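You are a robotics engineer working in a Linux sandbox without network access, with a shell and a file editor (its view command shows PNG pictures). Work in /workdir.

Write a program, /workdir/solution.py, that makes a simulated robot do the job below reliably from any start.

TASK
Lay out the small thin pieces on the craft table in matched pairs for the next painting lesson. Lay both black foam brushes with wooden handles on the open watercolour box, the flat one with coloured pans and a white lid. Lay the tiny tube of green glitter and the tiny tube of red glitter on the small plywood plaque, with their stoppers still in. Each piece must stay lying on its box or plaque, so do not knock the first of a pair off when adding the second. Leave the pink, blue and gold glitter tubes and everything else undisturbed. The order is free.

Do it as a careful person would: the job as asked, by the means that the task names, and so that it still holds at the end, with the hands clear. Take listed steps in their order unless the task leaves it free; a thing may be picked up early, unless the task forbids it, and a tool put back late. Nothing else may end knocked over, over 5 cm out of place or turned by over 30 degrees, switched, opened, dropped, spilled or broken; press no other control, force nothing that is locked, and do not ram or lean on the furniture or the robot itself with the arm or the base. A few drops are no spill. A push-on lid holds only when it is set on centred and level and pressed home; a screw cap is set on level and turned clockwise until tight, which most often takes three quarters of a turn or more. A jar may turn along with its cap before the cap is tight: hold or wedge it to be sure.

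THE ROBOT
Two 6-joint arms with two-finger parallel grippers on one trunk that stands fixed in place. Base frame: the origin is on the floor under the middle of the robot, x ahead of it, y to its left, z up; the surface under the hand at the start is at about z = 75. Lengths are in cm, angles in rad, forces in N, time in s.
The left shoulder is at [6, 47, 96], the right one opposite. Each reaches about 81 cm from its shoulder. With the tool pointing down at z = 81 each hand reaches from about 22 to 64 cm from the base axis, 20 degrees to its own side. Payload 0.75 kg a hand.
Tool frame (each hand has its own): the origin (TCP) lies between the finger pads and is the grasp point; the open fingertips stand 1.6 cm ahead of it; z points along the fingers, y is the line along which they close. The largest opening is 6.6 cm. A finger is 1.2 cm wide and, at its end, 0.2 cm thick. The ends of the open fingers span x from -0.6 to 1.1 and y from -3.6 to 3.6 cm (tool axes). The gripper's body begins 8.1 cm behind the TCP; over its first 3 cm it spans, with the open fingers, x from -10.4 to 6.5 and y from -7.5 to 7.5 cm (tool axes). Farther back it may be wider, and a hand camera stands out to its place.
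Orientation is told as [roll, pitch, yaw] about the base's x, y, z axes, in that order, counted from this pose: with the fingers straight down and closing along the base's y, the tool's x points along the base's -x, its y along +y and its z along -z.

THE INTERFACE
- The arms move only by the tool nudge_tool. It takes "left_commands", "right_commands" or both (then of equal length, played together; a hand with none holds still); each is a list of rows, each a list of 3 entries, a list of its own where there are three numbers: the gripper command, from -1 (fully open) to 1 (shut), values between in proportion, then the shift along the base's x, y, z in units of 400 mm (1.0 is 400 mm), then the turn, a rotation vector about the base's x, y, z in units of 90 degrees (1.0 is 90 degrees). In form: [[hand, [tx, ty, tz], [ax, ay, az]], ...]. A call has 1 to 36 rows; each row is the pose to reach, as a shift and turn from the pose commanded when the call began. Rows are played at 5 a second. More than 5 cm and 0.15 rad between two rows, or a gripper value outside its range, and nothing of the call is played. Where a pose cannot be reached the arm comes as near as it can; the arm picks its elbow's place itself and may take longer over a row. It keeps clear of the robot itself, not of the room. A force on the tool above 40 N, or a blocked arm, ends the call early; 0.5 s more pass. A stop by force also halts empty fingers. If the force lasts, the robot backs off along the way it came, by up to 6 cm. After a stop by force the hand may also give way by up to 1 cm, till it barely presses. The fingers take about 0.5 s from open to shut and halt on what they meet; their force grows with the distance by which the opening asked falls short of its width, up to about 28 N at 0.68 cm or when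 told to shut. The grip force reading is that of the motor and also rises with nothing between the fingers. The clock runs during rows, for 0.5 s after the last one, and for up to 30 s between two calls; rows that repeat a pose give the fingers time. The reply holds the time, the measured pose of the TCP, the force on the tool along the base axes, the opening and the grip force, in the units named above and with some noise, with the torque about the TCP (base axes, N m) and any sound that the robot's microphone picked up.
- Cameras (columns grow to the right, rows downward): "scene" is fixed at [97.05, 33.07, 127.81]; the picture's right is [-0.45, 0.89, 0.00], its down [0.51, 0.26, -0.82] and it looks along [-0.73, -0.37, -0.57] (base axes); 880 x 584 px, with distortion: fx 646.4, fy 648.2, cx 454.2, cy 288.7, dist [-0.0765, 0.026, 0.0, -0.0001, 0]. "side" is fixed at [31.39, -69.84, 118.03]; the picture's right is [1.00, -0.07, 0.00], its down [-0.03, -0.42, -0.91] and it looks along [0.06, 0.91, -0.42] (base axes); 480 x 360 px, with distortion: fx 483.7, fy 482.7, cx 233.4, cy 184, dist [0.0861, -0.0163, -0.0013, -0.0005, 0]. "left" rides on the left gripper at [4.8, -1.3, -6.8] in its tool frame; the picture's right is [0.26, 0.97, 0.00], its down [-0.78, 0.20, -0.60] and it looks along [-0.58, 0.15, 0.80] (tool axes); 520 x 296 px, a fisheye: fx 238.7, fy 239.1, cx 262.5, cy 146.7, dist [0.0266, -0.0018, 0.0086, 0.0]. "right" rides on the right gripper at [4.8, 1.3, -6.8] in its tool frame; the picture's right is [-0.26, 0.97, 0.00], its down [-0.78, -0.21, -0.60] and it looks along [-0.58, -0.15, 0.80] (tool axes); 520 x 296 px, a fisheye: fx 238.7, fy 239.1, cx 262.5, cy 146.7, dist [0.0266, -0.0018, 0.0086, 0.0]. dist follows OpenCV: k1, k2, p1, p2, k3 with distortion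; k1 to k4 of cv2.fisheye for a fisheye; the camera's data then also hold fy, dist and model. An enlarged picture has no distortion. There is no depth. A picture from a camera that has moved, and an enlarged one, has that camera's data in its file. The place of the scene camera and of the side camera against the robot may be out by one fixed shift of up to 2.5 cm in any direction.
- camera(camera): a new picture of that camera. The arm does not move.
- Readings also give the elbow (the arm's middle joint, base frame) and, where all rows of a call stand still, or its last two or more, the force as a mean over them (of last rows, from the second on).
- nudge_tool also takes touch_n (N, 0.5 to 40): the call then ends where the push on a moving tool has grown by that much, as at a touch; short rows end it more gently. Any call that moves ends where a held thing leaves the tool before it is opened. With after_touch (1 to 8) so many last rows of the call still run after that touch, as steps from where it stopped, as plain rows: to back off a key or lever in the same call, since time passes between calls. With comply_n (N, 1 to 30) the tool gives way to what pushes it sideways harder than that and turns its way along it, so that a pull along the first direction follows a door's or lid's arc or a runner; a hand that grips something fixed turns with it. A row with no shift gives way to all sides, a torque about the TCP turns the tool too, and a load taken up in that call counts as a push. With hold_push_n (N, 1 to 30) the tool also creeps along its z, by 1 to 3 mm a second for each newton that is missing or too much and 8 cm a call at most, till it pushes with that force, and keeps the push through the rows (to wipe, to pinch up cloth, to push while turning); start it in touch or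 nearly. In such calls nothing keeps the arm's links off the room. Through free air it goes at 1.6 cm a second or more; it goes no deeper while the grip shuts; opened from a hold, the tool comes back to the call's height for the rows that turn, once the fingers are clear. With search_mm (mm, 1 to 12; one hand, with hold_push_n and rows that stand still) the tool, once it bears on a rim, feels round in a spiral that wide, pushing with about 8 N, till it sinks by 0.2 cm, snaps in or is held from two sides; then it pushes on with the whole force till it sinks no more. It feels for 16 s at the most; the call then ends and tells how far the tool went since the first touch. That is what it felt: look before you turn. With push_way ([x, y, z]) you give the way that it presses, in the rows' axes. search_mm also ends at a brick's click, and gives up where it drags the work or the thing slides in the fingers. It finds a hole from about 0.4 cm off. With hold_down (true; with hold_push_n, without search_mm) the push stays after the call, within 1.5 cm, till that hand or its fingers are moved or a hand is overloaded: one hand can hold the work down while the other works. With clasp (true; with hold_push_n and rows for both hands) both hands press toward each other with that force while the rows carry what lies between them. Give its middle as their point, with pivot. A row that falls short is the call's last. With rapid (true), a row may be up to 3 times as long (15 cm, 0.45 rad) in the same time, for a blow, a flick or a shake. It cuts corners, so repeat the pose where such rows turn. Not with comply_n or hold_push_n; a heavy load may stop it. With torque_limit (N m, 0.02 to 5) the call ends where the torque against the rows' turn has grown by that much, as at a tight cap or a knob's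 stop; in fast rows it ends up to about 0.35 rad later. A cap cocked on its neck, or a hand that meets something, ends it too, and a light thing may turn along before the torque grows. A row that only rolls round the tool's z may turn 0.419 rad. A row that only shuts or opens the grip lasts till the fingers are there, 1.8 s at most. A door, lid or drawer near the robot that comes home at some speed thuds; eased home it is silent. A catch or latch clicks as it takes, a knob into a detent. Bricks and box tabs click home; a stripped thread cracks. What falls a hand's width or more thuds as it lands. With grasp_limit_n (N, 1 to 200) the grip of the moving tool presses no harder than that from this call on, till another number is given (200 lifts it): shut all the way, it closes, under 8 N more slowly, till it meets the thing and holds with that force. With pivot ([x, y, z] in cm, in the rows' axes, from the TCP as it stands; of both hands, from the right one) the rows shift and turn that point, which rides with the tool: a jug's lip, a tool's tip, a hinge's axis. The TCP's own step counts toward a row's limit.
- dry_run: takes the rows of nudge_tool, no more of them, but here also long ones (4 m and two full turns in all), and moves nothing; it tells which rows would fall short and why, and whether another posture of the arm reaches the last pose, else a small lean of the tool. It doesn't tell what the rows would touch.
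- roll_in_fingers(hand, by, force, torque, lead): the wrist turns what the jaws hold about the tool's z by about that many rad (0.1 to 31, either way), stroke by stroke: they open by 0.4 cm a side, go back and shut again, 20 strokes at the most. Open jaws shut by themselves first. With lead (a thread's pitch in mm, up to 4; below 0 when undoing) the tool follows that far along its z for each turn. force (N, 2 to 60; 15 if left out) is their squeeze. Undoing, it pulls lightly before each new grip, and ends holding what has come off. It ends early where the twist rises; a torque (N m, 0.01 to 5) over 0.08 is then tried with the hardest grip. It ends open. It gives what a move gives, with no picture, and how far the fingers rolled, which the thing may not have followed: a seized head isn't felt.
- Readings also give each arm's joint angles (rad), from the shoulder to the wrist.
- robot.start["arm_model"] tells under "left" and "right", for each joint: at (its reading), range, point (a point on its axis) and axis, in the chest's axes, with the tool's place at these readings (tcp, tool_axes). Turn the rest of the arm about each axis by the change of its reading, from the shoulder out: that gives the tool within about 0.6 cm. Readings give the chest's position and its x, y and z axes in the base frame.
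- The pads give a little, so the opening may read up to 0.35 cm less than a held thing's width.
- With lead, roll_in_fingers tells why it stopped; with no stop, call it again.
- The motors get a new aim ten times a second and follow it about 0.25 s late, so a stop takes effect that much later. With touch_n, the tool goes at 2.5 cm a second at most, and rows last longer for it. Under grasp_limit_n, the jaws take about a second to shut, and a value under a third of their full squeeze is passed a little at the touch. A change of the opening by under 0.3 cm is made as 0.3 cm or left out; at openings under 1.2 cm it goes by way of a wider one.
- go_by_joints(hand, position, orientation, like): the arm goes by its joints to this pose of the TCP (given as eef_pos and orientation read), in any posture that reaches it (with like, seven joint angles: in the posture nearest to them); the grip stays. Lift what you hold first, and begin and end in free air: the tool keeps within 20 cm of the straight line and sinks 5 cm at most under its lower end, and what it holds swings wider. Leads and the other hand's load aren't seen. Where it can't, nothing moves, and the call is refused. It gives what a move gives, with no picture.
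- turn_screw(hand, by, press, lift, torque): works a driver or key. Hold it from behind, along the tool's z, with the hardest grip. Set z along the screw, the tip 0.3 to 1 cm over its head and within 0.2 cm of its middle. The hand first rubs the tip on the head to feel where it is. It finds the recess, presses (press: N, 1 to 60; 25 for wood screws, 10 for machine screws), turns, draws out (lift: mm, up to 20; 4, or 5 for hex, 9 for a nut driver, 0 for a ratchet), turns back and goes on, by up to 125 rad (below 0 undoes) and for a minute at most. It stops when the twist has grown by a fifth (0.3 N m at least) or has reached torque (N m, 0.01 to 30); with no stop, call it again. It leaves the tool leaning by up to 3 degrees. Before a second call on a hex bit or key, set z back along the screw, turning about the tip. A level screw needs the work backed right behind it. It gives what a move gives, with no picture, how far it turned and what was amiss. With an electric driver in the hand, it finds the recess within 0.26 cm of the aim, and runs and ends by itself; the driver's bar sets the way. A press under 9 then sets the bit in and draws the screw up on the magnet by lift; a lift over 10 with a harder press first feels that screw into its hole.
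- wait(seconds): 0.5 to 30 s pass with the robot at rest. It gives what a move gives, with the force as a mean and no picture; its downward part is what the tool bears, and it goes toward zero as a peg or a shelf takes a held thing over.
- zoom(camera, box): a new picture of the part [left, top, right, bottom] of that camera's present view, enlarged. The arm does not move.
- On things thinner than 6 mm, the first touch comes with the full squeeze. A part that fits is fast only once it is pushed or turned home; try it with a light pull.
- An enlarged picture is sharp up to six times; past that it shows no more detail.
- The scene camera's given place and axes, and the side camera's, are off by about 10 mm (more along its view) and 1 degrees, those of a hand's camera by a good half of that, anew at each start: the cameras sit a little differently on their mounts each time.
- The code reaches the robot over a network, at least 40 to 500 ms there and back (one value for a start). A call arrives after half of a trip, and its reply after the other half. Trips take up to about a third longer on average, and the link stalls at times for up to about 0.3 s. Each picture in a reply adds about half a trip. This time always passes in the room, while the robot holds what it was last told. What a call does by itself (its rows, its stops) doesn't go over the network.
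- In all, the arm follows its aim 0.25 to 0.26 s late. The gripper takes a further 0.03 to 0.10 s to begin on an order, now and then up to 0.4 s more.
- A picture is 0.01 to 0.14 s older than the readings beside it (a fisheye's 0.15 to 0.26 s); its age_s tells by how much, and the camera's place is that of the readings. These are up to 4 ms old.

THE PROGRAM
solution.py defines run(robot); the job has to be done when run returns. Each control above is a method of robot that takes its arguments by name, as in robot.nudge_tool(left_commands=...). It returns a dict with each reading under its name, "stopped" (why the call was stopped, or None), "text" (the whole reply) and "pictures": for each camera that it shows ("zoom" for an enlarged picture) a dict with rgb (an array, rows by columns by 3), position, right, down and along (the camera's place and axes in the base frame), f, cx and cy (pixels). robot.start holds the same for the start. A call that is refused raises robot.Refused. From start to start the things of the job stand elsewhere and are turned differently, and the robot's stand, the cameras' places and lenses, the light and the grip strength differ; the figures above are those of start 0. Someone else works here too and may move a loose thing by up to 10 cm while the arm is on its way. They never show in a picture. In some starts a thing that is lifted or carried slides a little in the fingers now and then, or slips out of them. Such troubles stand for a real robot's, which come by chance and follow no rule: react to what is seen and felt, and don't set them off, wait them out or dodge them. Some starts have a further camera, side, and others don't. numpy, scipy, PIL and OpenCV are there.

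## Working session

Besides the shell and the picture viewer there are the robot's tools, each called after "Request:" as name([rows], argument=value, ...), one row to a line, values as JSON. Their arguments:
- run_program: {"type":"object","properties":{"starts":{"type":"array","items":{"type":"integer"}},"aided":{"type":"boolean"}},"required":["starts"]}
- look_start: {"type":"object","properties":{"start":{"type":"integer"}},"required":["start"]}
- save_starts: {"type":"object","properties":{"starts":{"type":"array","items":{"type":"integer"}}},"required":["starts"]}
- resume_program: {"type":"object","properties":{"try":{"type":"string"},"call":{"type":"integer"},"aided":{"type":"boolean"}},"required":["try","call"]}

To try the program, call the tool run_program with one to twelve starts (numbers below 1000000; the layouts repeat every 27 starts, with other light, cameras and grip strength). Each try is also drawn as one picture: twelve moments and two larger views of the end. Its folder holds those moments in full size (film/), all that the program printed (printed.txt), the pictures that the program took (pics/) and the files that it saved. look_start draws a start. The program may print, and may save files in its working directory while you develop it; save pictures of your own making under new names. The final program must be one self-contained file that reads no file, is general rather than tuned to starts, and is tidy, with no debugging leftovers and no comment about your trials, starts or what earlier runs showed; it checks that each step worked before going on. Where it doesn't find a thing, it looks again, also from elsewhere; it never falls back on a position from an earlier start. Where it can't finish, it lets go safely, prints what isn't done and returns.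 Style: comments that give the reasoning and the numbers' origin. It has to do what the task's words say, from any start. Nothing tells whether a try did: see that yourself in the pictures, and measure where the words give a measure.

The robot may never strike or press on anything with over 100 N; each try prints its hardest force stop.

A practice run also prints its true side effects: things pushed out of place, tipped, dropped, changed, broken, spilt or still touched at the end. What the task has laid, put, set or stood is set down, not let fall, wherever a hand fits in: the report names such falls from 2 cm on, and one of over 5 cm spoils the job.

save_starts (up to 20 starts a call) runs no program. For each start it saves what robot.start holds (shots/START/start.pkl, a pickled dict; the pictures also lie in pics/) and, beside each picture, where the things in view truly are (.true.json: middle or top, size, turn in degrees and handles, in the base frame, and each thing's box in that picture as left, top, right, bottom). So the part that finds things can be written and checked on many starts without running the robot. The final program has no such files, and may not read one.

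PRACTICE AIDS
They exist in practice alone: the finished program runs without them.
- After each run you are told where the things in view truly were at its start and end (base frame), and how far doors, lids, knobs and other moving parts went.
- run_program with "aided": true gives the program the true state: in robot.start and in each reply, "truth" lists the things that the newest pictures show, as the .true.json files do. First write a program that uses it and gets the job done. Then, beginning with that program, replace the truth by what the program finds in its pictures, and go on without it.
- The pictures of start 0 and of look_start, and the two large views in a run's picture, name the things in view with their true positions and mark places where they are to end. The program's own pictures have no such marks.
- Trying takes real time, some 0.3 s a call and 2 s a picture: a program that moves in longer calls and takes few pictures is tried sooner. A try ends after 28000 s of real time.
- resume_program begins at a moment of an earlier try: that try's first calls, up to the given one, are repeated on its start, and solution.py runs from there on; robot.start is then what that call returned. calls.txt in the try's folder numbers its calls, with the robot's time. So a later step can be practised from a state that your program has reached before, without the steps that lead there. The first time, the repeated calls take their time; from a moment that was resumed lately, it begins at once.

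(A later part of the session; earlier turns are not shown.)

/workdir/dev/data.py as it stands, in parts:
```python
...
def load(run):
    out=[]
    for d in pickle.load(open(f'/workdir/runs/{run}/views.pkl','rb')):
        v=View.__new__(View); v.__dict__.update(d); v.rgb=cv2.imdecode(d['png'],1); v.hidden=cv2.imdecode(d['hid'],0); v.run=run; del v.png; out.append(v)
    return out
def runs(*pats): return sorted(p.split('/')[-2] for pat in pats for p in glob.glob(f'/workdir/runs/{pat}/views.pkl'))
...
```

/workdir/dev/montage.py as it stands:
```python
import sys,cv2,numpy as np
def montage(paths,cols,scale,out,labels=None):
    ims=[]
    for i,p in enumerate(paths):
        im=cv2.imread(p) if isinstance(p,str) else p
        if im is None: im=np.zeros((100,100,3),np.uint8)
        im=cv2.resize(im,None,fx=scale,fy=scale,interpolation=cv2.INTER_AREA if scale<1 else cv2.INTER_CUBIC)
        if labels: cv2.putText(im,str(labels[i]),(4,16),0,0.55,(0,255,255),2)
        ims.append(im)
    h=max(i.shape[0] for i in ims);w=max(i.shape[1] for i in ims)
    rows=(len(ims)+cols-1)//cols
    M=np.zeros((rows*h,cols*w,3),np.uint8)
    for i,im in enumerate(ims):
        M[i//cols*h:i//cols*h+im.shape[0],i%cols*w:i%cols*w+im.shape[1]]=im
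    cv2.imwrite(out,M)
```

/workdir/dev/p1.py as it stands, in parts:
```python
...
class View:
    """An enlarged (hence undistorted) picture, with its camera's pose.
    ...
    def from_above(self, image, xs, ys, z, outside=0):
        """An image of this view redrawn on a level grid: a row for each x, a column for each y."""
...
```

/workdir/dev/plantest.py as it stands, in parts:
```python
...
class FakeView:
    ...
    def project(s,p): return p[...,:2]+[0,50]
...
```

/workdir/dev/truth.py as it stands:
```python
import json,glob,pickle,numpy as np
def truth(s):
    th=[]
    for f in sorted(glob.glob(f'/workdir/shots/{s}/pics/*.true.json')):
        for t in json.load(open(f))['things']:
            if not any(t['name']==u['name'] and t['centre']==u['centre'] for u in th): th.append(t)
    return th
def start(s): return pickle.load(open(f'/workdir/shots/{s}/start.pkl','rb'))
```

Request:
run_program(starts=[1007,1008,1009,1010,1011,1012,1013])

```text
start 1007: the program ran to its end; ended at 227 s after 118 calls; force stops 0; side effects: none; picture: runs/023_start1007/film.png
truly, at the start (base frame, cm): foam brush middle [29.6, -6.6, 75.6], turned -102.0 degrees; paint box middle [47.0, 2.6, 75.8], turned 177.0 degrees; foam brush middle [31.0, 12.5, 75.6], turned 49.0 degrees; glitter tube middle [35.6, -10.1, 75.6], turned -170.0 degrees; plywood plaque middle [51.2, -13.7, 75.3], turned -64.0 degrees; glitter tube middle [34.7, -20.2, 75.6], turned 165.0 degrees; lemon yellow marker cap middle [63.0, -25.7, 83.8], turned -175.0 degrees; grey marker cap middle [64.3, -28.6, 84.5], turned -116.0 degrees; white marker cap middle [63.7, -23.1, 83.9], turned 165.0 degrees; bunny tail middle [60.4, -32.7, 79.9], turned 180.0 degrees;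 statice sprig middle [59.1, -35.1, 79.3], turned 180.0 degrees; small cotton boll middle [58.7, -34.1, 78.8], turned 180.0 degrees; cotton boll middle [59.8, -31.3, 79.1], turned 180.0 degrees; royal blue marker cap middle [66.5, -26.4, 85.8], turned 3.0 degrees; mint marker cap middle [65.6, -30.2, 84.2], turned -126.0 degrees; lilac marker cap middle [66.9, -27.6, 85.8], turned 160.0 degrees
truly, at the end (base frame, cm): foam brush middle [47.9, 7.4, 77.0], turned -3.0 degrees; paint box middle [47.0, 2.6, 75.8], turned 177.0 degrees; foam brush middle [47.4, 4.1, 77.0], turned 177.0 degrees; glitter tube middle [51.1, -14.9, 76.2], turned 97.0 degrees; plywood plaque middle [51.2, -13.7, 75.3], turned -64.0 degrees; glitter tube middle [49.5, -12.3, 76.2], turned -176.0 degrees; white paint jar lid middle [53.0, 37.0, 79.7], turned -90.0 degrees; white paint jar middle [53.0, 37.0, 77.5], turned -90.0 degrees; sponge middle [52.5, 24.0, 76.6]; pink paint jar lid middle [53.0, 45.0, 79.7], turned -90.0 degrees; small cotton boll middle [58.7, -34.1, 78.8], turned 180.0 degrees; statice sprig middle [59.1, -35.1, 79.3], turned 180.0 degrees; stopper middle [48.9, -15.4, 76.3], turned 97.0 degrees; bunny tail middle [60.4, -32.7, 79.9], turned 180.0 degrees; cotton boll middle [59.8, -31.3, 79.1], turned 180.0 degrees; seed head middle [60.6, -35.4, 79.4], turned 180.0 degrees
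Both brushes lie on the watercolour box and both tubes on the plaque.

start 1008: the program ran to its end; ended at 255 s after 129 calls; force stops 0; side effects: none; picture: runs/023_start1008/film.png
truly, at the start (base frame, cm): foam brush middle [24.7, -2.7, 75.6], turned -67.0 degrees; paint box middle [48.7, 3.2, 75.8], turned -80.0 degrees; foam brush middle [37.5, 4.5, 75.6], turned -87.0 degrees; glitter tube middle [35.6, -15.1, 75.6], turned -170.0 degrees; plywood plaque middle [52.9, -30.1, 75.3], turned -97.0 degrees; glitter tube middle [34.7, -25.1, 75.6], turned 165.0 degrees; statice sprig middle [59.1, -40.1, 79.3], turned 180.0 degrees; small cotton boll middle [58.7, -39.1, 78.8], turned 180.0 degrees; bunny tail middle [60.4, -37.7, 79.9], turned -180.0 degrees; grey marker cap middle [64.3, -33.6, 84.5], turned -116.0 degrees; seed head middle [60.6, -40.4, 79.4], turned 180.0 degrees; cotton boll middle [59.8, -36.2, 79.1], turned -180.0 degrees; lemon yellow marker cap middle [63.0, -30.7, 83.8], turned -175.0 degrees; straw flower middle [62.0, -39.6, 79.9], turned -180.0 degrees; mint marker cap middle [65.6, -35.2, 84.2], turned -126.0 degrees; stopper middle [34.3, -27.4, 75.7], turned 165.0 degrees
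truly, at the end (base frame, cm): foam brush middle [44.3, 2.1, 77.0], turned -80.0 degrees; paint box middle [48.7, 3.2, 75.8], turned -80.0 degrees; foam brush middle [47.3, 2.6, 77.1], turned -80.0 degrees; glitter tube middle [53.3, -31.9, 76.2], turned 62.0 degrees; plywood plaque middle [52.9, -30.1, 75.3], turned -97.0 degrees; glitter tube middle [53.4, -28.4, 76.2], turned -115.0 degrees; white paint jar lid middle [53.0, 32.0, 79.7], turned -90.0 degrees; stopper middle [51.2, -31.0, 76.3], turned 62.0 degrees; pink paint jar lid middle [53.0, 40.0, 79.7], turned -90.0 degrees; white paint jar middle [53.0, 32.0, 77.5], turned -90.0 degrees; pink paint jar middle [53.0, 40.0, 77.5], turned -90.0 degrees; stopper middle [55.5, -29.3, 76.3], turned -115.0 degrees; sponge middle [52.5, 19.0, 76.6]; small cotton boll middle [58.7, -39.1, 78.8], turned 180.0 degrees; statice sprig middle [59.1, -40.1, 79.3], turned 180.0 degrees; cotton boll middle [59.8, -36.2, 79.1], turned -180.0 degrees
Both brushes lie on the watercolour box and both tubes on the plaque.

start 1009: the program ran to its end; ended at 199 s after 122 calls; force stops 0; side effects: none; picture: runs/023_start1009/film.png
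truly, at the start (base frame, cm): foam brush middle [35.8, 12.4, 75.6], turned 73.0 degrees; paint box middle [48.9, 5.4, 75.8], turned -102.0 degrees; foam brush middle [30.9, 24.8, 75.6], turned -26.0 degrees; glitter tube middle [35.6, -5.1, 75.6], turned -170.0 degrees; plywood plaque middle [54.1, -17.8, 75.3], turned -110.0 degrees; glitter tube middle [34.7, -15.2, 75.6], turned 165.0 degrees; stopper middle [34.3, -17.4, 75.7], turned 165.0 degrees; stopper middle [36.3, -7.3, 75.7], turned -170.0 degrees; lemon yellow marker cap middle [63.0, -20.7, 83.8], turned -175.0 degrees; white marker cap middle [63.7, -18.1, 83.9], turned 165.0 degrees; sponge middle [52.5, 29.0, 76.6]; cotton boll middle [59.8, -26.3, 79.1], turned 180.0 degrees; grey marker cap middle [64.3, -23.6, 84.5], turned -116.0 degrees; pale pink marker cap middle [66.1, -16.4, 84.0], turned 7.0 degrees; small cotton boll middle [58.7, -29.1, 78.8], turned 180.0 degrees; bunny tail middle [60.4, -27.7, 79.9], turned 180.0 degrees
truly, at the end (base frame, cm): foam brush middle [47.6, 6.0, 77.1], turned 75.0 degrees; paint box middle [48.9, 5.4, 75.8], turned -102.0 degrees; foam brush middle [44.3, 6.4, 77.0], turned -104.0 degrees; glitter tube middle [53.6, -19.0, 76.2], turned 65.0 degrees; plywood plaque middle [54.1, -17.8, 75.3], turned -110.0 degrees; glitter tube middle [54.4, -15.9, 76.2], turned -112.0 degrees; white paint jar lid middle [53.0, 42.0, 79.7], turned -90.0 degrees; sponge middle [52.5, 29.0, 76.6]; white paint jar middle [53.0, 42.0, 77.5], turned -90.0 degrees; stopper middle [51.5, -18.3, 76.3], turned 65.0 degrees; statice sprig middle [59.1, -30.1, 79.3], turned 180.0 degrees; small cotton boll middle [58.7, -29.1, 78.8], turned 180.0 degrees; pink paint jar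 lid middle [53.0, 50.0, 79.7], turned -90.0 degrees; bunny tail middle [60.4, -27.7, 79.9], turned 180.0 degrees; seed head middle [60.6, -30.4, 79.4], turned 180.0 degrees; cotton boll middle [59.8, -26.3, 79.1], turned 180.0 degrees
Both brushes lie on the watercolour box and both tubes on the plaque.

start 1010: the program ran to its end; ended at 227 s after 118 calls; force stops 0; side effects: none; picture: runs/023_start1010/film.png
truly, at the start (base frame, cm): foam brush middle [34.1, 4.1, 75.6], turned 171.0 degrees; paint box middle [55.4, 2.2, 75.8], turned -24.0 degrees; foam brush middle [33.3, 13.8, 75.6], turned 160.0 degrees; glitter tube middle [40.6, -15.1, 75.6], turned -170.0 degrees; plywood plaque middle [60.2, -24.7, 75.3], turned -102.0 degrees; glitter tube middle [39.7, -25.2, 75.6], turned 165.0 degrees; stopper middle [41.2, -17.3, 75.7], turned -170.0 degrees; stopper middle [39.3, -27.4, 75.7], turned 165.0 degrees; sponge middle [57.5, 19.0, 76.6]; white paint jar lid middle [58.0, 32.0, 79.7], turned -90.0 degrees; white paint jar middle [58.0, 32.0, 77.5], turned -90.0 degrees; white marker cap middle [68.7, -28.1, 83.9], turned 165.0 degrees; lemon yellow marker cap middle [68.0, -30.7, 83.8], turned -175.0 degrees; clay-filled pot middle [67.8, -13.3, 77.0], turned 30.0 degrees; cotton boll middle [64.8, -36.3, 79.1], turned 180.0 degrees; pale pink marker cap middle [71.1, -26.4, 84.0], turned 7.0 degrees
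truly, at the end (base frame, cm): foam brush middle [53.2, 1.5, 77.1], turned 156.0 degrees; paint box middle [55.4, 2.2, 75.8], turned -24.0 degrees; foam brush middle [52.1, -1.7, 77.0], turned -24.0 degrees; glitter tube middle [59.6, -25.9, 76.2], turned 76.0 degrees; plywood plaque middle [60.2, -24.7, 75.3], turned -102.0 degrees; glitter tube middle [60.4, -22.6, 76.2], turned -108.0 degrees; white paint jar lid middle [58.0, 32.0, 79.7], turned -90.0 degrees; pink paint jar lid middle [58.0, 40.0, 79.7], turned -90.0 degrees; white paint jar middle [58.0, 32.0, 77.5], turned -90.0 degrees; stopper middle [57.4, -25.4, 76.3], turned 76.0 degrees; pink paint jar middle [58.0, 40.0, 77.5], turned -90.0 degrees; sponge middle [57.5, 19.0, 76.6]; small cotton boll middle [63.7, -39.1, 78.8], turned 180.0 degrees; statice sprig middle [64.1, -40.1, 79.3], turned 180.0 degrees; cotton boll middle [64.8, -36.3, 79.1], turned 180.0 degrees; bunny tail middle [65.4, -37.7, 79.9], turned 180.0 degrees
Both brushes lie on the watercolour box and both tubes on the plaque.

start 1011: the program ran to its end; ended at 243 s after 136 calls; force stops 0; side effects: none; picture: runs/023_start1011/film.png
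truly, at the start (base frame, cm): foam brush middle [29.4, 11.6, 75.6], turned -73.0 degrees; paint box middle [54.2, -1.3, 75.8], turned 8.0 degrees; foam brush middle [45.4, 18.8, 75.6], turned -166.0 degrees; glitter tube middle [40.6, -15.1, 75.6], turned -170.0 degrees; plywood plaque middle [54.6, -25.3, 75.3], turned -82.0 degrees; glitter tube middle [39.7, -25.2, 75.6], turned 165.0 degrees; stopper middle [41.2, -17.3, 75.7], turned -170.0 degrees; stopper middle [39.3, -27.4, 75.7], turned 165.0 degrees; sponge middle [57.5, 19.0, 76.6]; white marker cap middle [68.7, -28.1, 83.9], turned 165.0 degrees; lemon yellow marker cap middle [68.0, -30.7, 83.8], turned -175.0 degrees; white paint jar lid middle [58.0, 32.0, 79.7], turned -90.0 degrees; pale pink marker cap middle [71.1, -26.4, 84.0], turned 7.0 degrees; grey marker cap middle [69.3, -33.6, 84.5], turned -116.0 degrees; cotton boll middle [64.8, -36.3, 79.1], turned 180.0 degrees; royal blue marker cap middle [71.5, -31.4, 85.8], turned 3.0 degrees
truly, at the end (base frame, cm): foam brush middle [53.7, -6.2, 77.0], turned -173.0 degrees; paint box middle [54.2, -1.3, 75.8], turned 8.0 degrees; foam brush middle [53.2, -3.3, 77.0], turned -172.0 degrees; glitter tube middle [53.8, -26.3, 76.2], turned -102.0 degrees; plywood plaque middle [54.6, -25.3, 75.3], turned -82.0 degrees; glitter tube middle [53.8, -23.0, 76.2], turned -103.0 degrees; white paint jar lid middle [58.0, 32.0, 79.7], turned -90.0 degrees; stopper middle [56.1, -26.6, 76.3], turned -102.0 degrees; pink paint jar lid middle [58.0, 40.0, 79.7], turned -90.0 degrees; white paint jar middle [58.0, 32.0, 77.5], turned -90.0 degrees; stopper middle [56.1, -23.3, 76.3], turned -103.0 degrees; sponge middle [57.5, 19.0, 76.6]; small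 cotton boll middle [63.7, -39.1, 78.8], turned 180.0 degrees; statice sprig middle [64.1, -40.1, 79.3], turned 180.0 degrees; cotton boll middle [64.8, -36.3, 79.1], turned 180.0 degrees; bunny tail middle [65.4, -37.7, 79.9], turned 180.0 degrees
Both brushes lie on the watercolour box and both tubes on the plaque.

start 1012: the program ran to its end; ended at 220 s after 119 calls; force stops 0; side effects: none; picture: runs/023_start1012/film.png
truly, at the start (base frame, cm): foam brush middle [28.2, 4.3, 75.6], turned 151.0 degrees; paint box middle [49.0, 6.0, 75.8], turned -90.0 degrees; foam brush middle [26.4, 18.5, 75.6], turned -119.0 degrees; glitter tube middle [35.6, -10.1, 75.6], turned -170.0 degrees; plywood plaque middle [49.7, -10.0, 75.3], turned -79.0 degrees; glitter tube middle [34.7, -20.2, 75.6], turned 165.0 degrees; stopper middle [36.3, -12.3, 75.7], turned -170.0 degrees; stopper middle [34.3, -22.4, 75.7], turned 165.0 degrees; sponge middle [52.5, 24.0, 76.6]; lemon yellow marker cap middle [63.0, -25.7, 83.8], turned -175.0 degrees; white marker cap middle [63.7, -23.1, 83.9], turned 165.0 degrees; pale pink marker cap middle [66.1, -21.4, 84.0], turned 7.0 degrees; grey marker cap middle [64.3, -28.6, 84.5], turned -116.0 degrees; cotton boll middle [59.8, -31.3, 79.1], turned 180.0 degrees; royal blue marker cap middle [66.5, -26.4, 85.8], turned 3.0 degrees; bunny tail middle [60.4, -32.7, 79.9], turned 180.0 degrees
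truly, at the end (base frame, cm): foam brush middle [47.8, 6.1, 77.1], turned 90.0 degrees; paint box middle [49.0, 6.0, 75.8], turned -90.0 degrees; foam brush middle [44.6, 5.8, 77.0], turned -91.0 degrees; glitter tube middle [50.1, -11.1, 76.2], turned 90.0 degrees; plywood plaque middle [49.7, -10.0, 75.3], turned -79.0 degrees; glitter tube middle [49.6, -8.0, 76.2], turned -100.0 degrees; white paint jar lid middle [53.0, 37.0, 79.7], turned -90.0 degrees; white paint jar middle [53.0, 37.0, 77.5], turned -90.0 degrees; sponge middle [52.5, 24.0, 76.6]; pink paint jar lid middle [53.0, 45.0, 79.7], turned -90.0 degrees; pink paint jar middle [53.0, 45.0, 77.5], turned -90.0 degrees; small cotton boll middle [58.7, -34.1, 78.8], turned 180.0 degrees; statice sprig middle [59.1, -35.1, 79.3], turned 180.0 degrees; bunny tail middle [60.4, -32.7, 79.9], turned 180.0 degrees; cotton boll middle [59.8, -31.3, 79.1], turned 180.0 degrees; seed head middle [60.6, -35.4, 79.4], turned 180.0 degrees
Both brushes lie on the watercolour box and both tubes on the plaque.

start 1013: the program ran to its end; ended at 245 s after 124 calls; force stops 0; side effects: none; picture: runs/023_start1013/film.png
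truly, at the start (base frame, cm): foam brush middle [34.9, 5.1, 75.6], turned 67.0 degrees; paint box middle [48.2, 0.0, 75.8], turned 97.0 degrees; foam brush middle [27.7, 22.3, 75.6], turned -104.0 degrees; glitter tube middle [35.6, -15.1, 75.6], turned -170.0 degrees; plywood plaque middle [50.2, -18.9, 75.3], turned 103.0 degrees; glitter tube middle [34.7, -25.2, 75.6], turned 165.0 degrees; sponge middle [52.5, 19.0, 76.6]; white paint jar lid middle [53.0, 32.0, 79.7], turned -90.0 degrees; white paint jar middle [53.0, 32.0, 77.5], turned -90.0 degrees; stopper middle [36.2, -17.3, 75.7], turned -170.0 degrees; stopper middle [34.3, -27.4, 75.7], turned 165.0 degrees; pink paint jar lid middle [53.0, 40.0, 79.7], turned -90.0 degrees; glue jar lid middle [61.5, 34.0, 79.7], turned -90.0 degrees; sequin sachet middle [67.8, 13.7, 76.0], turned 177.0 degrees; pink paint jar middle [53.0, 40.0, 77.5], turned -90.0 degrees; glue jar middle [61.5, 34.0, 77.5], turned -90.0 degrees
truly, at the end (base frame, cm): foam brush middle [49.8, 1.9, 77.0], turned 97.0 degrees; paint box middle [48.2, 0.0, 75.8], turned 97.0 degrees; foam brush middle [53.2, 1.3, 77.1], turned -85.0 degrees; glitter tube middle [50.0, -20.8, 76.2], turned 82.0 degrees; plywood plaque middle [50.2, -18.9, 75.3], turned 103.0 degrees; glitter tube middle [49.0, -17.8, 76.2], turned 94.0 degrees; white paint jar lid middle [53.0, 32.0, 79.7], turned -90.0 degrees; pink paint jar lid middle [53.0, 40.0, 79.7], turned -90.0 degrees; stopper middle [47.7, -20.7, 76.3], turned 82.0 degrees; white paint jar middle [53.0, 32.0, 77.5], turned -90.0 degrees; pink paint jar middle [53.0, 40.0, 77.5], turned -90.0 degrees; stopper middle [51.3, -17.9, 76.3], turned 94.0 degrees; sponge middle [52.5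, 19.0, 76.6]; small cotton boll middle [58.7, -39.1, 78.8], turned 180.0 degrees; statice sprig middle [59.1, -40.1, 79.3], turned 180.0 degrees; cotton boll middle [59.8, -36.3, 79.1], turned 180.0 degrees
Both brushes lie on the watercolour box and both tubes on the plaque.
```

```bash
cd /workdir/dev && cat endview.py | head -60; python endview.py '023*' e023.png; ls ../runs/023_start1007 ../runs/023_start1007/film
```

```text
"""For each unaided run: the closest late view of the plaque and of the box (found with the detectors)."""
from data import *
import json,os
from truth import truth
ims=[];labs=[]
for d in sorted(glob.glob('/workdir/runs/'+sys.argv[1])):
    s=int(d.split('start')[1]); P=[]
    for f in sorted(glob.glob(d+'/pics/*_zoom.json')):
        j=json.load(open(f)); j['rgb']=cv2.imread(f[:-4]+'png'); P.append(View(j))
    T=truth(s%27)
    over=dict(a.split('=') for a in sys.argv[3:])
    for name,half in(('plywood plaque',6.5),('paint box',10)):
        c=np.array([t for t in T if t['name']==name][0]['centre'],float)
        if f'{s}{name[:2]}' in over: c[:2]=eval(over[f'{s}{name[:2]}'])
        hand=[v for v in P if v.rgb.shape[0]==v.rgb.shape[1]]
        # last hand view taken near the support, after the fingers had risen
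        near=[i for i,v in enumerate(hand) if np.linalg.norm(v.place[:2]-c[:2])<12 and 86<v.place[2]<96]
        v=hand[near[-1]] if near else P[-1]
        xs=np.linspace(c[0]+half,c[0]-half,300); ys=np.linspace(c[1]+half,c[1]-half,300)
        ims.append(v.from_above(v.rgb,xs,ys,76.2)); labs.append(s)
montage(ims,6,0.85,'/workdir/view/'+sys.argv[2],labs)
../runs/023_start1007:
calls.txt
film
film.png
pics
printed.txt
solution.py

../runs/023_start1007/film:
00_0s.png
01_16s.png
02_28s.png
03_56s.png
04_73s.png
05_86s.png
06_103s.png
07_115s.png
08_140s.png
09_168s.png
10_196s.png
11_227s.png
```

View /workdir/runs/023_start1007/film.png

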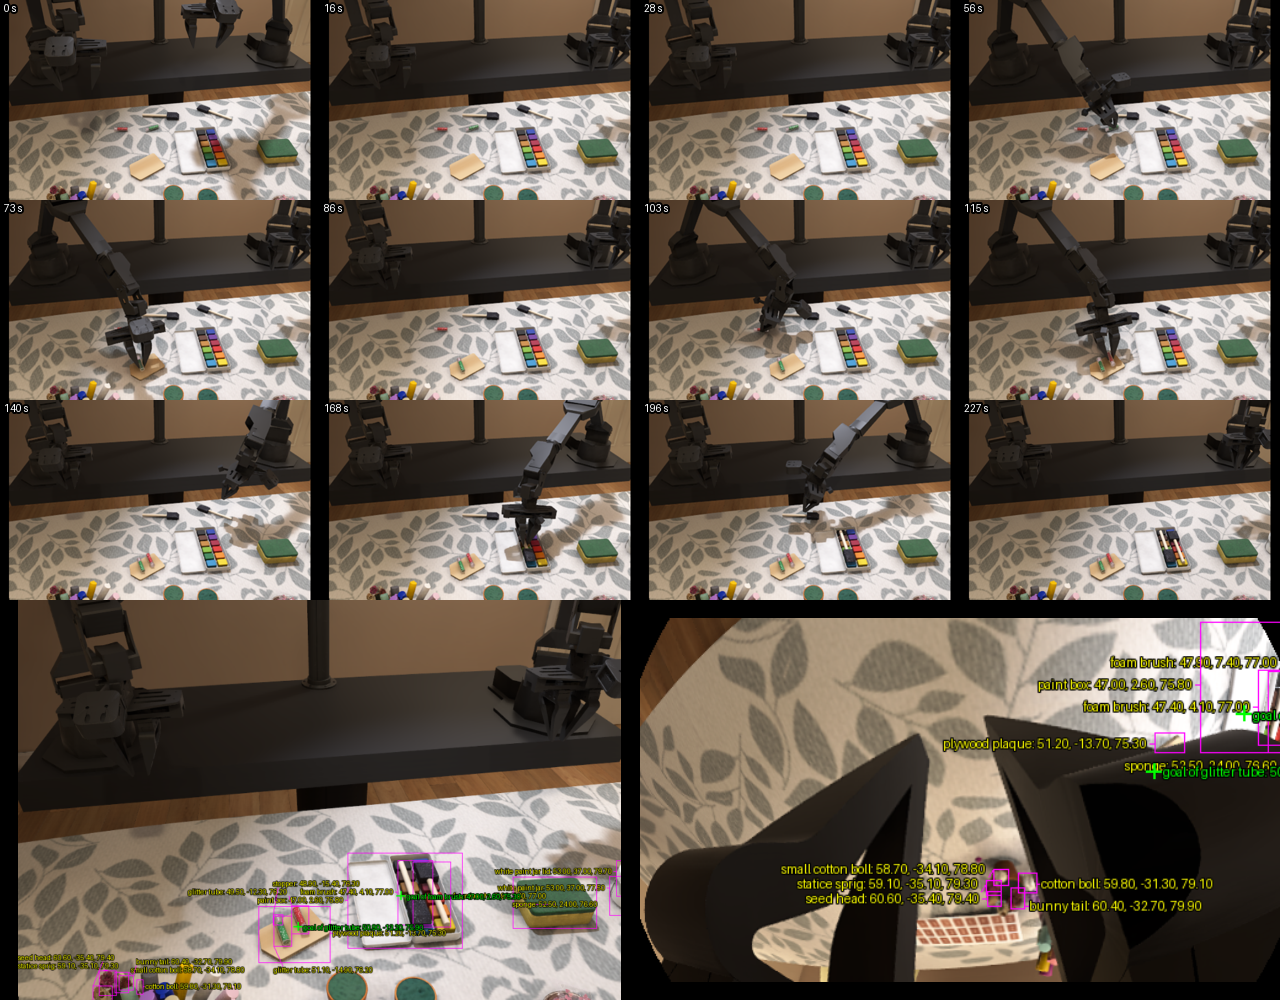

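View /workdir/view/e023.png

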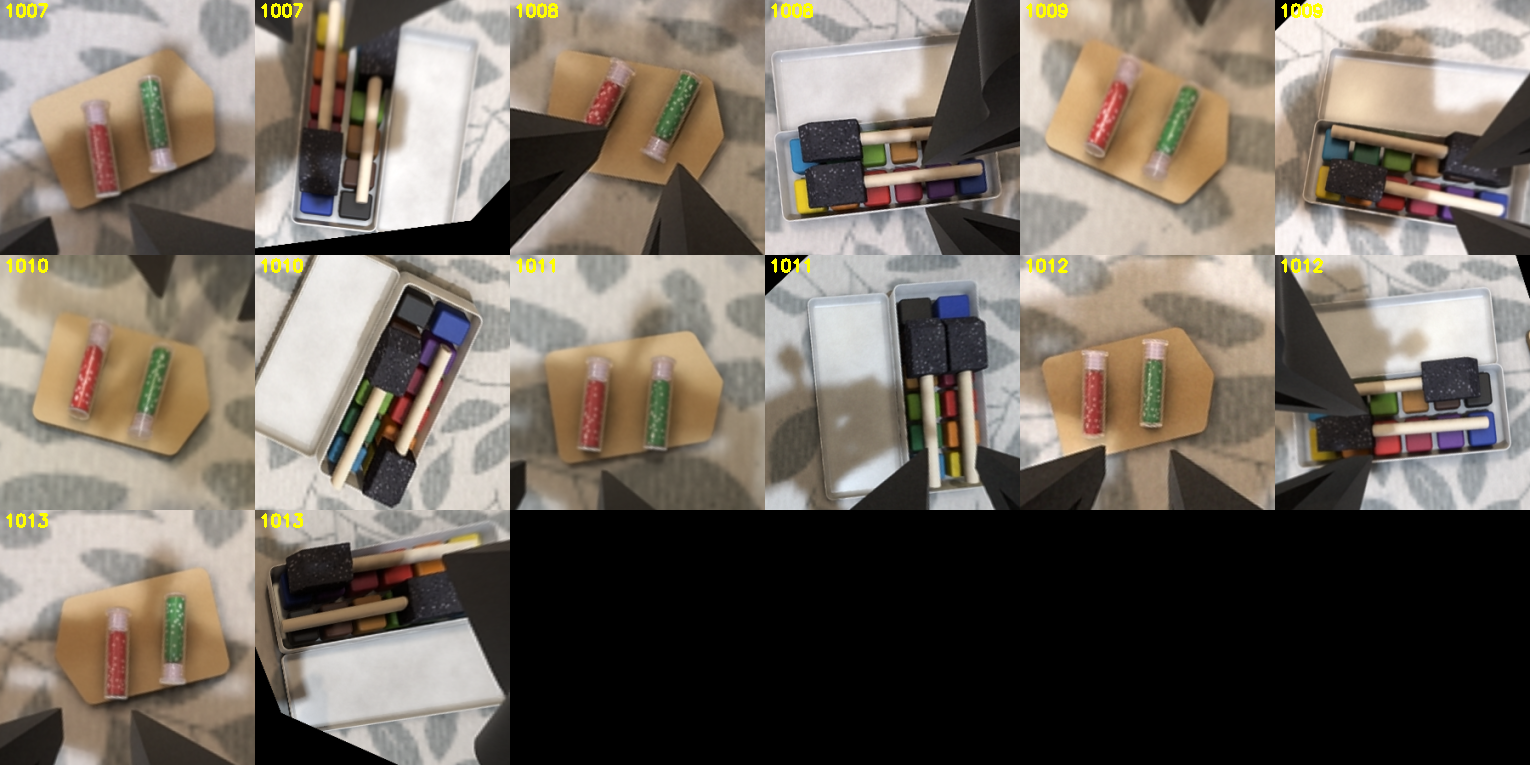

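Request:
run_program(starts=[1014,1015,1016,1017,1018,1019,1020])

```text
start 1014: the program ran to its end; ended at 314 s after 149 calls; force stops 0; side effects: none; picture: runs/024_start1014/film.png
truly, at the start (base frame, cm): foam brush middle [31.2, 8.8, 75.6], turned -157.0 degrees; paint box middle [50.1, 6.3, 75.8], turned 155.0 degrees; foam brush middle [30.4, 29.6, 75.6], turned 121.0 degrees; glitter tube middle [35.6, -10.1, 75.6], turned -170.0 degrees; plywood plaque middle [51.7, -18.4, 75.3], turned 16.0 degrees; glitter tube middle [34.7, -20.2, 75.6], turned 165.0 degrees; sponge middle [52.5, 24.0, 76.6]; white paint jar lid middle [53.0, 37.0, 79.7], turned -90.0 degrees; stopper middle [36.3, -12.3, 75.7], turned -170.0 degrees; stopper middle [34.3, -22.4, 75.7], turned 165.0 degrees; white paint jar middle [53.0, 37.0, 77.5], turned -90.0 degrees; glue jar lid middle [61.5, 39.0, 79.7], turned -90.0 degrees; pink paint jar lid middle [53.0, 45.0, 79.7], turned -90.0 degrees; lemon yellow marker cap middle [63.0, -25.7, 83.8], turned -175.0 degrees; white marker cap middle [63.7, -23.1, 83.9], turned 165.0 degrees; glue jar middle [61.5, 39.0, 77.5], turned -90.0 degrees
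truly, at the end (base frame, cm): foam brush middle [51.8, 10.8, 77.0], turned 154.0 degrees; paint box middle [50.2, 6.3, 75.8], turned 155.0 degrees; foam brush middle [50.2, 8.0, 77.0], turned -26.0 degrees; glitter tube middle [52.5, -17.4, 76.2], turned 54.0 degrees; plywood plaque middle [51.6, -18.4, 75.3], turned 16.0 degrees; glitter tube middle [50.4, -19.7, 76.2], turned -124.0 degrees; white paint jar lid middle [53.0, 37.0, 79.7], turned -90.0 degrees; white paint jar middle [53.0, 37.0, 77.5], turned -90.0 degrees; sponge middle [52.5, 24.0, 76.6]; pink paint jar lid middle [53.0, 45.0, 79.7], turned -90.0 degrees; stopper middle [52.4, -20.8, 76.3], turned -124.0 degrees; small cotton boll middle [58.7, -34.1, 78.8], turned 180.0 degrees; pink paint jar middle [53.0, 45.0, 77.5], turned -90.0 degrees; statice sprig middle [59.1, -35.1, 79.3], turned 180.0 degrees; stopper middle [50.5, -16.3, 76.3], turned 54.0 degrees; bunny tail middle [60.4, -32.7, 79.9], turned 180.0 degrees
Both brushes lie on the watercolour box and both tubes on the plaque.

start 1015: the program ran to its end; ended at 254 s after 119 calls; force stops 0; side effects: none; picture: runs/024_start1015/film.png
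truly, at the start (base frame, cm): foam brush middle [35.0, 7.6, 75.6], turned 66.0 degrees; paint box middle [49.0, 11.0, 75.8], turned -90.0 degrees; foam brush middle [35.1, 24.4, 75.6], turned 119.0 degrees; glitter tube middle [35.6, -5.1, 75.6], turned -170.0 degrees; plywood plaque middle [51.0, -4.5, 75.3], turned -161.0 degrees; glitter tube middle [34.7, -15.2, 75.6], turned 165.0 degrees; stopper middle [36.3, -7.3, 75.7], turned -170.0 degrees; stopper middle [34.3, -17.4, 75.7], turned 165.0 degrees; sponge middle [52.5, 29.0, 76.6]; white paint jar lid middle [53.0, 42.0, 79.7], turned -90.0 degrees; lemon yellow marker cap middle [63.0, -20.7, 83.8], turned -175.0 degrees; white paint jar middle [53.0, 42.0, 77.5], turned -90.0 degrees; white marker cap middle [63.7, -18.1, 83.9], turned 165.0 degrees; grey marker cap middle [64.3, -23.6, 84.5], turned -116.0 degrees; cotton boll middle [59.8, -26.3, 79.1], turned 180.0 degrees; pale pink marker cap middle [66.1, -16.4, 84.0], turned 7.0 degrees
truly, at the end (base frame, cm): foam brush middle [44.5, 11.0, 77.0], turned 90.0 degrees; paint box middle [49.0, 11.0, 75.8], turned -90.0 degrees; foam brush middle [47.8, 10.6, 77.1], turned -85.0 degrees; glitter tube middle [52.0, -6.0, 76.2], turned 104.0 degrees; plywood plaque middle [51.0, -4.5, 75.3], turned -161.0 degrees; glitter tube middle [49.9, -3.5, 76.2], turned -76.0 degrees; sponge middle [52.5, 29.0, 76.6]; white paint jar lid middle [53.0, 42.0, 79.7], turned -90.0 degrees; white paint jar middle [53.0, 42.0, 77.5], turned -90.0 degrees; statice sprig middle [59.1, -30.1, 79.3], turned 180.0 degrees; small cotton boll middle [58.7, -29.1, 78.8], turned 180.0 degrees; bunny tail middle [60.4, -27.7, 79.9], turned 180.0 degrees; seed head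 middle [60.6, -30.4, 79.4], turned 180.0 degrees; cotton boll middle [59.8, -26.3, 79.1], turned 180.0 degrees; pink paint jar lid middle [53.0, 50.0, 79.7], turned -90.0 degrees; straw flower middle [62.0, -29.6, 79.9], turned 180.0 degrees
Both brushes lie on the watercolour box and both tubes on the plaque.

start 1016: the program ran to its end; ended at 272 s after 146 calls; force stops 0; side effects: none; picture: runs/024_start1016/film.png
truly, at the start (base frame, cm): foam brush middle [36.4, -1.4, 75.6], turned 138.0 degrees; paint box middle [54.2, -4.5, 75.8], turned -8.0 degrees; foam brush middle [40.1, 16.0, 75.6], turned 10.0 degrees; glitter tube middle [40.6, -15.1, 75.6], turned -170.0 degrees; plywood plaque middle [55.7, -23.4, 75.3], turned -55.0 degrees; glitter tube middle [39.7, -25.2, 75.6], turned 165.0 degrees; stopper middle [41.2, -17.3, 75.7], turned -170.0 degrees; stopper middle [39.3, -27.4, 75.7], turned 165.0 degrees; sponge middle [57.5, 19.0, 76.6]; white paint jar lid middle [58.0, 32.0, 79.7], turned -90.0 degrees; lemon yellow marker cap middle [68.0, -30.7, 83.8], turned -175.0 degrees; white marker cap middle [68.7, -28.1, 83.9], turned 165.0 degrees; cotton boll middle [64.8, -36.3, 79.1], turned 180.0 degrees; white paint jar middle [58.0, 32.0, 77.5], turned -90.0 degrees; small cotton boll middle [63.7, -39.1, 78.8], turned 180.0 degrees; clay-filled pot middle [70.0, -5.8, 77.0], turned 180.0 degrees
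truly, at the end (base frame, cm): foam brush middle [53.9, -6.1, 77.1], turned -7.0 degrees; paint box middle [54.2, -4.5, 75.8], turned -8.0 degrees; foam brush middle [53.2, -9.4, 77.0], turned -6.0 degrees; glitter tube middle [55.7, -24.6, 76.2], turned 80.0 degrees; plywood plaque middle [55.7, -23.4, 75.3], turned -55.0 degrees; glitter tube middle [54.8, -21.5, 76.2], turned -104.0 degrees; stopper middle [53.4, -24.3, 76.3], turned 80.0 degrees; white paint jar lid middle [58.0, 32.0, 79.7], turned -90.0 degrees; pink paint jar lid middle [58.0, 40.0, 79.7], turned -90.0 degrees; white paint jar middle [58.0, 32.0, 77.5], turned -90.0 degrees; pink paint jar middle [58.0, 40.0, 77.5], turned -90.0 degrees; stopper middle [57.0, -21.8, 76.3], turned -104.0 degrees; sponge middle [57.5, 19.0, 76.6]; small cotton boll middle [63.7, -39.1, 78.8], turned 180.0 degrees; statice sprig middle [64.1, -40.1, 79.3], turned 180.0 degrees; cotton boll middle [64.8, -36.3, 79.1], turned 180.0 degrees
Both brushes lie on the watercolour box and both tubes on the plaque.

start 1017: the program ran to its end; ended at 242 s after 118 calls; force stops 0; side effects: none; picture: runs/024_start1017/film.png
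truly, at the start (base frame, cm): foam brush middle [27.1, 5.2, 75.6], turned 88.0 degrees; paint box middle [46.9, 6.0, 75.8], turned 91.0 degrees; foam brush middle [40.8, 20.5, 75.6], turned -150.0 degrees; glitter tube middle [35.6, -5.1, 75.6], turned -170.0 degrees; plywood plaque middle [54.8, -16.8, 75.3], turned -139.0 degrees; glitter tube middle [34.7, -15.2, 75.6], turned 165.0 degrees; stopper middle [34.3, -17.4, 75.7], turned 165.0 degrees; stopper middle [36.3, -7.3, 75.7], turned -170.0 degrees; lemon yellow marker cap middle [63.0, -20.7, 83.8], turned -175.0 degrees; white marker cap middle [63.7, -18.1, 83.9], turned 165.0 degrees; cotton boll middle [59.8, -26.3, 79.1], turned 180.0 degrees; grey marker cap middle [64.3, -23.6, 84.5], turned -116.0 degrees; small cotton boll middle [58.7, -29.1, 78.8], turned 180.0 degrees; bunny tail middle [60.4, -27.7, 79.9], turned 180.0 degrees; statice sprig middle [59.1, -30.1, 79.3], turned 180.0 degrees; pale pink marker cap middle [66.1, -16.4, 84.0], turned 7.0 degrees
truly, at the end (base frame, cm): foam brush middle [52.5, 7.3, 77.1], turned -87.0 degrees; paint box middle [46.9, 6.0, 75.8], turned 91.0 degrees; foam brush middle [48.7, 6.2, 77.0], turned 92.0 degrees; glitter tube middle [54.1, -17.4, 76.2], turned 66.0 degrees; plywood plaque middle [54.8, -16.8, 75.3], turned -139.0 degrees; glitter tube middle [55.5, -14.8, 76.2], turned 77.0 degrees; sponge middle [52.5, 29.0, 76.6]; white paint jar lid middle [53.0, 42.0, 79.7], turned -90.0 degrees; white paint jar middle [53.0, 42.0, 77.5], turned -90.0 degrees; statice sprig middle [59.1, -30.1, 79.3], turned 180.0 degrees; small cotton boll middle [58.7, -29.1, 78.8], turned 180.0 degrees; pink paint jar lid middle [53.0, 50.0, 79.7], turned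 -90.0 degrees; bunny tail middle [60.4, -27.7, 79.9], turned 180.0 degrees; stopper middle [51.9, -16.7, 76.3], turned 66.0 degrees; seed head middle [60.6, -30.4, 79.4], turned 180.0 degrees; cotton boll middle [59.8, -26.3, 79.1], turned 180.0 degrees
Both brushes lie on the watercolour box and both tubes on the plaque.

start 1018: the program ran to its end; ended at 254 s after 115 calls; force stops 0; side effects: none; picture: runs/024_start1018/film.png
truly, at the start (base frame, cm): foam brush middle [32.1, -0.5, 75.6], turned -125.0 degrees; paint box middle [51.8, 3.0, 75.8], turned 7.0 degrees; foam brush middle [41.8, 18.9, 75.6], turned 90.0 degrees; glitter tube middle [35.6, -15.1, 75.6], turned -170.0 degrees; plywood plaque middle [51.4, -29.7, 75.3], turned -176.0 degrees; glitter tube middle [34.7, -25.2, 75.6], turned 165.0 degrees; stopper middle [34.3, -27.4, 75.7], turned 165.0 degrees; stopper middle [36.2, -17.3, 75.7], turned -170.0 degrees; sponge middle [52.5, 19.0, 76.6]; lemon yellow marker cap middle [63.0, -30.7, 83.8], turned -175.0 degrees; white marker cap middle [63.7, -28.1, 83.9], turned 165.0 degrees; white paint jar lid middle [53.0, 32.0, 79.7], turned -90.0 degrees; grey marker cap middle [64.3, -33.6, 84.5], turned -116.0 degrees; pale pink marker cap middle [66.1, -26.4, 84.0], turned 7.0 degrees; royal blue marker cap middle [66.5, -31.4, 85.8], turned 3.0 degrees; cotton boll middle [59.8, -36.3, 79.1], turned 180.0 degrees
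truly, at the end (base frame, cm): foam brush middle [50.7, -1.5, 77.0], turned -174.0 degrees; paint box middle [51.7, 3.2, 75.8], turned 6.0 degrees; foam brush middle [50.4, 2.0, 77.1], turned 4.0 degrees; glitter tube middle [50.6, -30.5, 76.2], turned 44.0 degrees; plywood plaque middle [51.4, -29.7, 75.3], turned -176.0 degrees; glitter tube middle [52.8, -28.2, 76.2], turned -137.0 degrees; white paint jar lid middle [53.0, 32.0, 79.7], turned -90.0 degrees; stopper middle [48.9, -29.0, 76.3], turned 44.0 degrees; pink paint jar lid middle [53.0, 40.0, 79.7], turned -90.0 degrees; white paint jar middle [53.0, 32.0, 77.5], turned -90.0 degrees; pink paint jar middle [53.0, 40.0, 77.5], turned -90.0 degrees; sponge middle [52.5, 19.0, 76.6]; stopper middle [54.6, -29.7, 76.3], turned -137.0 degrees; small cotton boll middle [58.7, -39.1, 78.8], turned 180.0 degrees; statice sprig middle [59.1, -40.1, 79.3], turned 180.0 degrees; glue jar lid middle [61.5, 34.0, 79.7], turned -90.0 degrees
Both brushes lie on the watercolour box and both tubes on the plaque.

start 1019: the program ran to its end; ended at 217 s after 125 calls; force stops 0; side effects: none; picture: runs/024_start1019/film.png
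truly, at the start (base frame, cm): foam brush middle [36.2, 3.9, 75.6], turned 14.0 degrees; paint box middle [56.1, 8.4, 75.8], turned -162.0 degrees; foam brush middle [36.3, 22.3, 75.6], turned -27.0 degrees; glitter tube middle [40.6, -10.1, 75.6], turned -170.0 degrees; plywood plaque middle [52.3, -20.2, 75.3], turned -109.0 degrees; glitter tube middle [39.7, -20.1, 75.6], turned 165.0 degrees; stopper middle [39.3, -22.4, 75.7], turned 165.0 degrees; stopper middle [41.3, -12.3, 75.7], turned -170.0 degrees; sponge middle [57.5, 24.0, 76.6]; white paint jar lid middle [58.0, 37.0, 79.7], turned -90.0 degrees; white paint jar middle [58.0, 37.0, 77.5], turned -90.0 degrees; lemon yellow marker cap middle [68.0, -25.7, 83.8], turned -175.0 degrees; white marker cap middle [68.7, -23.1, 83.9], turned 165.0 degrees; small cotton boll middle [63.7, -34.1, 78.8], turned 180.0 degrees; cotton boll middle [64.8, -31.2, 79.1], turned -180.0 degrees; grey marker cap middle [69.3, -28.6, 84.5], turned -116.0 degrees
truly, at the end (base frame, cm): foam brush middle [55.3, 13.5, 77.0], turned 20.0 degrees; paint box middle [56.1, 8.4, 75.8], turned -162.0 degrees; foam brush middle [56.0, 10.1, 77.0], turned -161.0 degrees; glitter tube middle [51.6, -21.4, 76.2], turned 64.0 degrees; plywood plaque middle [52.3, -20.2, 75.3], turned -109.0 degrees; glitter tube middle [52.6, -18.3, 76.2], turned -116.0 degrees; stopper middle [49.5, -20.6, 76.3], turned 64.0 degrees; white paint jar lid middle [58.0, 37.0, 79.7], turned -90.0 degrees; white paint jar middle [58.0, 37.0, 77.5], turned -90.0 degrees; pink paint jar lid middle [58.0, 45.0, 79.7], turned -90.0 degrees; sponge middle [57.5, 24.0, 76.6]; stopper middle [54.8, -19.1, 76.3], turned -116.0 degrees; pink paint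 jar middle [58.0, 45.0, 77.5], turned -90.0 degrees; small cotton boll middle [63.7, -34.1, 78.8], turned 180.0 degrees; statice sprig middle [64.1, -35.1, 79.3], turned 180.0 degrees; cotton boll middle [64.8, -31.2, 79.1], turned -180.0 degrees
Both brushes lie on the watercolour box and both tubes on the plaque.

start 1020: the program ran to its end; ended at 251 s after 117 calls; force stops 0; side effects: none; picture: runs/024_start1020/film.png
truly, at the start (base frame, cm): foam brush middle [24.1, -0.1, 75.6], turned -97.0 degrees; paint box middle [47.0, -7.8, 75.8], turned 173.0 degrees; foam brush middle [31.3, 21.0, 75.6], turned 113.0 degrees; glitter tube middle [35.6, -20.1, 75.6], turned -170.0 degrees; plywood plaque middle [47.2, -30.4, 75.3], turned -86.0 degrees; glitter tube middle [34.7, -30.2, 75.6], turned 165.0 degrees; lemon yellow marker cap middle [63.0, -35.7, 83.8], turned -175.0 degrees; white marker cap middle [63.7, -33.1, 83.9], turned 165.0 degrees; grey marker cap middle [64.3, -38.6, 84.5], turned -116.0 degrees; cotton boll middle [59.8, -41.3, 79.1], turned 180.0 degrees; royal blue marker cap middle [66.5, -36.4, 85.8], turned 3.0 degrees; bunny tail middle [60.4, -42.7, 79.9], turned 180.0 degrees; pale pink marker cap middle [66.1, -31.4, 84.0], turned 7.0 degrees; small cotton boll middle [58.7, -44.1, 78.8], turned 180.0 degrees; lilac marker cap middle [66.9, -37.6, 85.8], turned 160.0 degrees; mint marker cap middle [65.6, -40.2, 84.2], turned -126.0 degrees
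truly, at the end (base frame, cm): foam brush middle [47.7, -6.1, 77.0], turned 174.0 degrees; paint box middle [47.0, -7.8, 75.8], turned 173.0 degrees; foam brush middle [48.3, -3.1, 77.0], turned -6.0 degrees; glitter tube middle [46.2, -31.6, 76.2], turned -98.0 degrees; plywood plaque middle [47.2, -30.4, 75.3], turned -86.0 degrees; glitter tube middle [46.5, -28.5, 76.2], turned -100.0 degrees; stopper middle [44.0, -31.3, 76.2], turned -98.0 degrees; stopper middle [48.7, -28.7, 76.3], turned -100.0 degrees; pink paint jar lid middle [53.0, 35.0, 79.7], turned -90.0 degrees; white paint jar lid middle [53.0, 27.0, 79.7], turned -90.0 degrees; pink paint jar middle [53.0, 35.0, 77.5], turned -90.0 degrees; white paint jar middle [53.0, 27.0, 77.5], turned -90.0 degrees; water jar middle [53.5, 46.0, 79.0], turned -90.0 degrees; lemon yellow marker cap middle [63.0, -35.7, 83.8], turned -175.0 degrees; small cotton boll middle [58.7, -44.1, 78.8], turned 180.0 degrees; cotton boll middle [59.8, -41.3, 79.1], turned 180.0 degrees
Both brushes lie on the watercolour box and both tubes on the plaque.
```

```bash
cd /workdir/dev && python endview.py '024*' e024.png; md5sum ../solution.py
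```

```text
f894dba7847159cb288d6922faf4ea04  ../solution.py
```

View /workdir/view/e024.png

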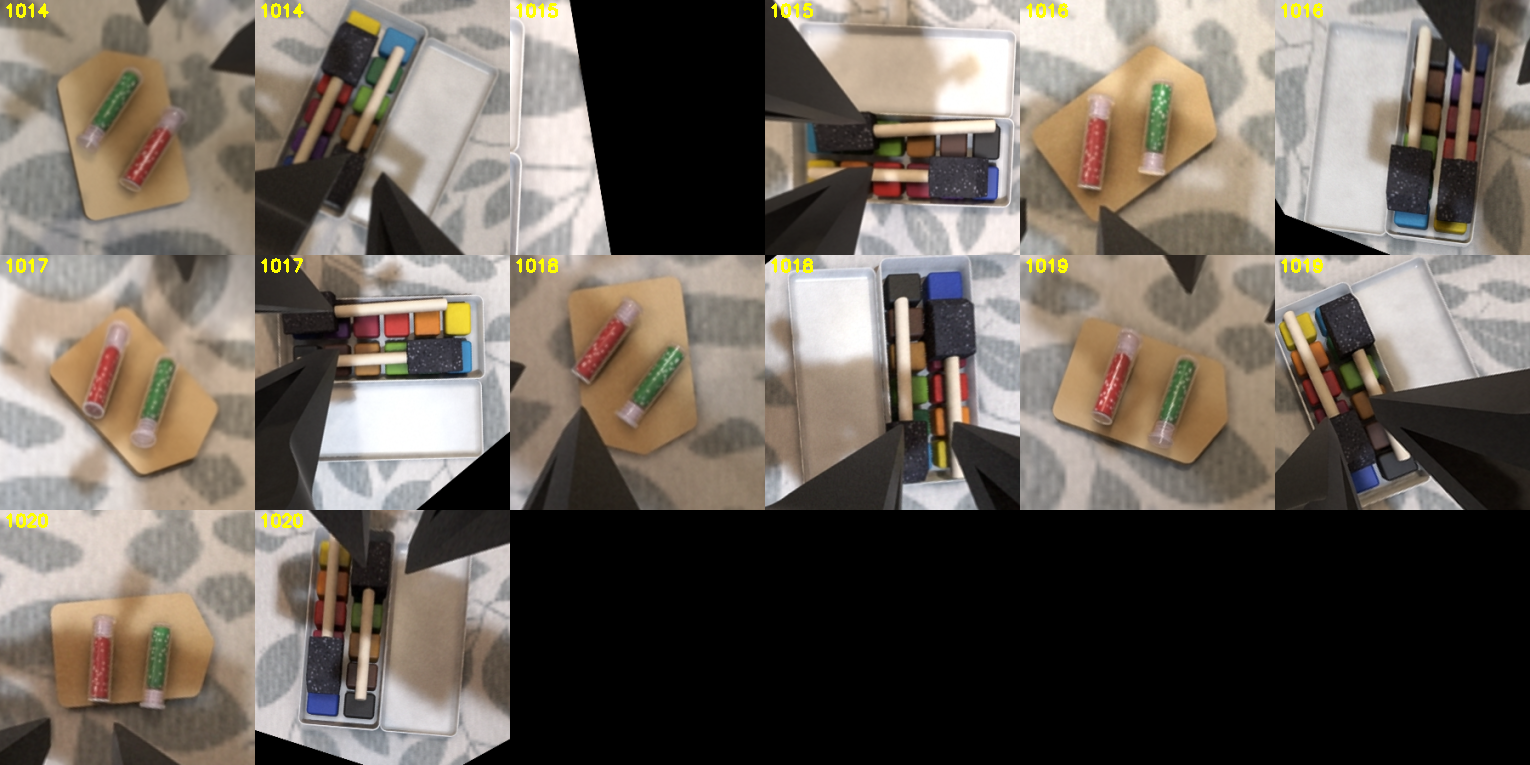

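```bash
cd /workdir/dev && cat > endview2.py <<'E'
"""Last scene view, and the last two hand views that have the plaque in sight, of given runs."""
from data import *
import json,os
from truth import truth
ims=[];labs=[]
over=dict(a.split('=') for a in sys.argv[3:])
for d in sorted(glob.glob('/workdir/runs/'+sys.argv[1])):
    s=int(d.split('start')[1]); P=[]
    for f in sorted(glob.glob(d+'/pics/*_zoom.json')):
        j=json.load(open(f)); j['rgb']=cv2.imread(f[:-4]+'png'); P.append(View(j))
    T=truth(s%27)
    c=np.array([t for t in T if t['name']=='plywood plaque'][0]['centre'],float)
    if f'{s}pl' in over: c[:2]=eval(over[f'{s}pl'])
    half=6.5
    xs=np.linspace(c[0]+half,c[0]-half,300); ys=np.linspace(c[1]+half,c[1]-half,300)
    def sees(v):
        p=v.project(c[None])[0]; h,w=v.rgb.shape[:2]
        return 0.1*w<p[0]<0.9*w and 0.1*h<p[1]<0.9*h
    hand=[v for v in P if v.rgb.shape[0]==v.rgb.shape[1] and sees(v) and np.linalg.norm(v.place[:2]-c[:2])<14 and 86<v.place[2]<96]
    for v in hand[-2:]+[P[-1]]:
        ims.append(v.from_above(v.rgb,xs,ys,76.2)); labs.append(s)
montage(ims,6,0.85,'/workdir/view/'+sys.argv[2],labs)
E
python endview2.py '024_start1015' e1015.png
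```

```text
(no output)
```

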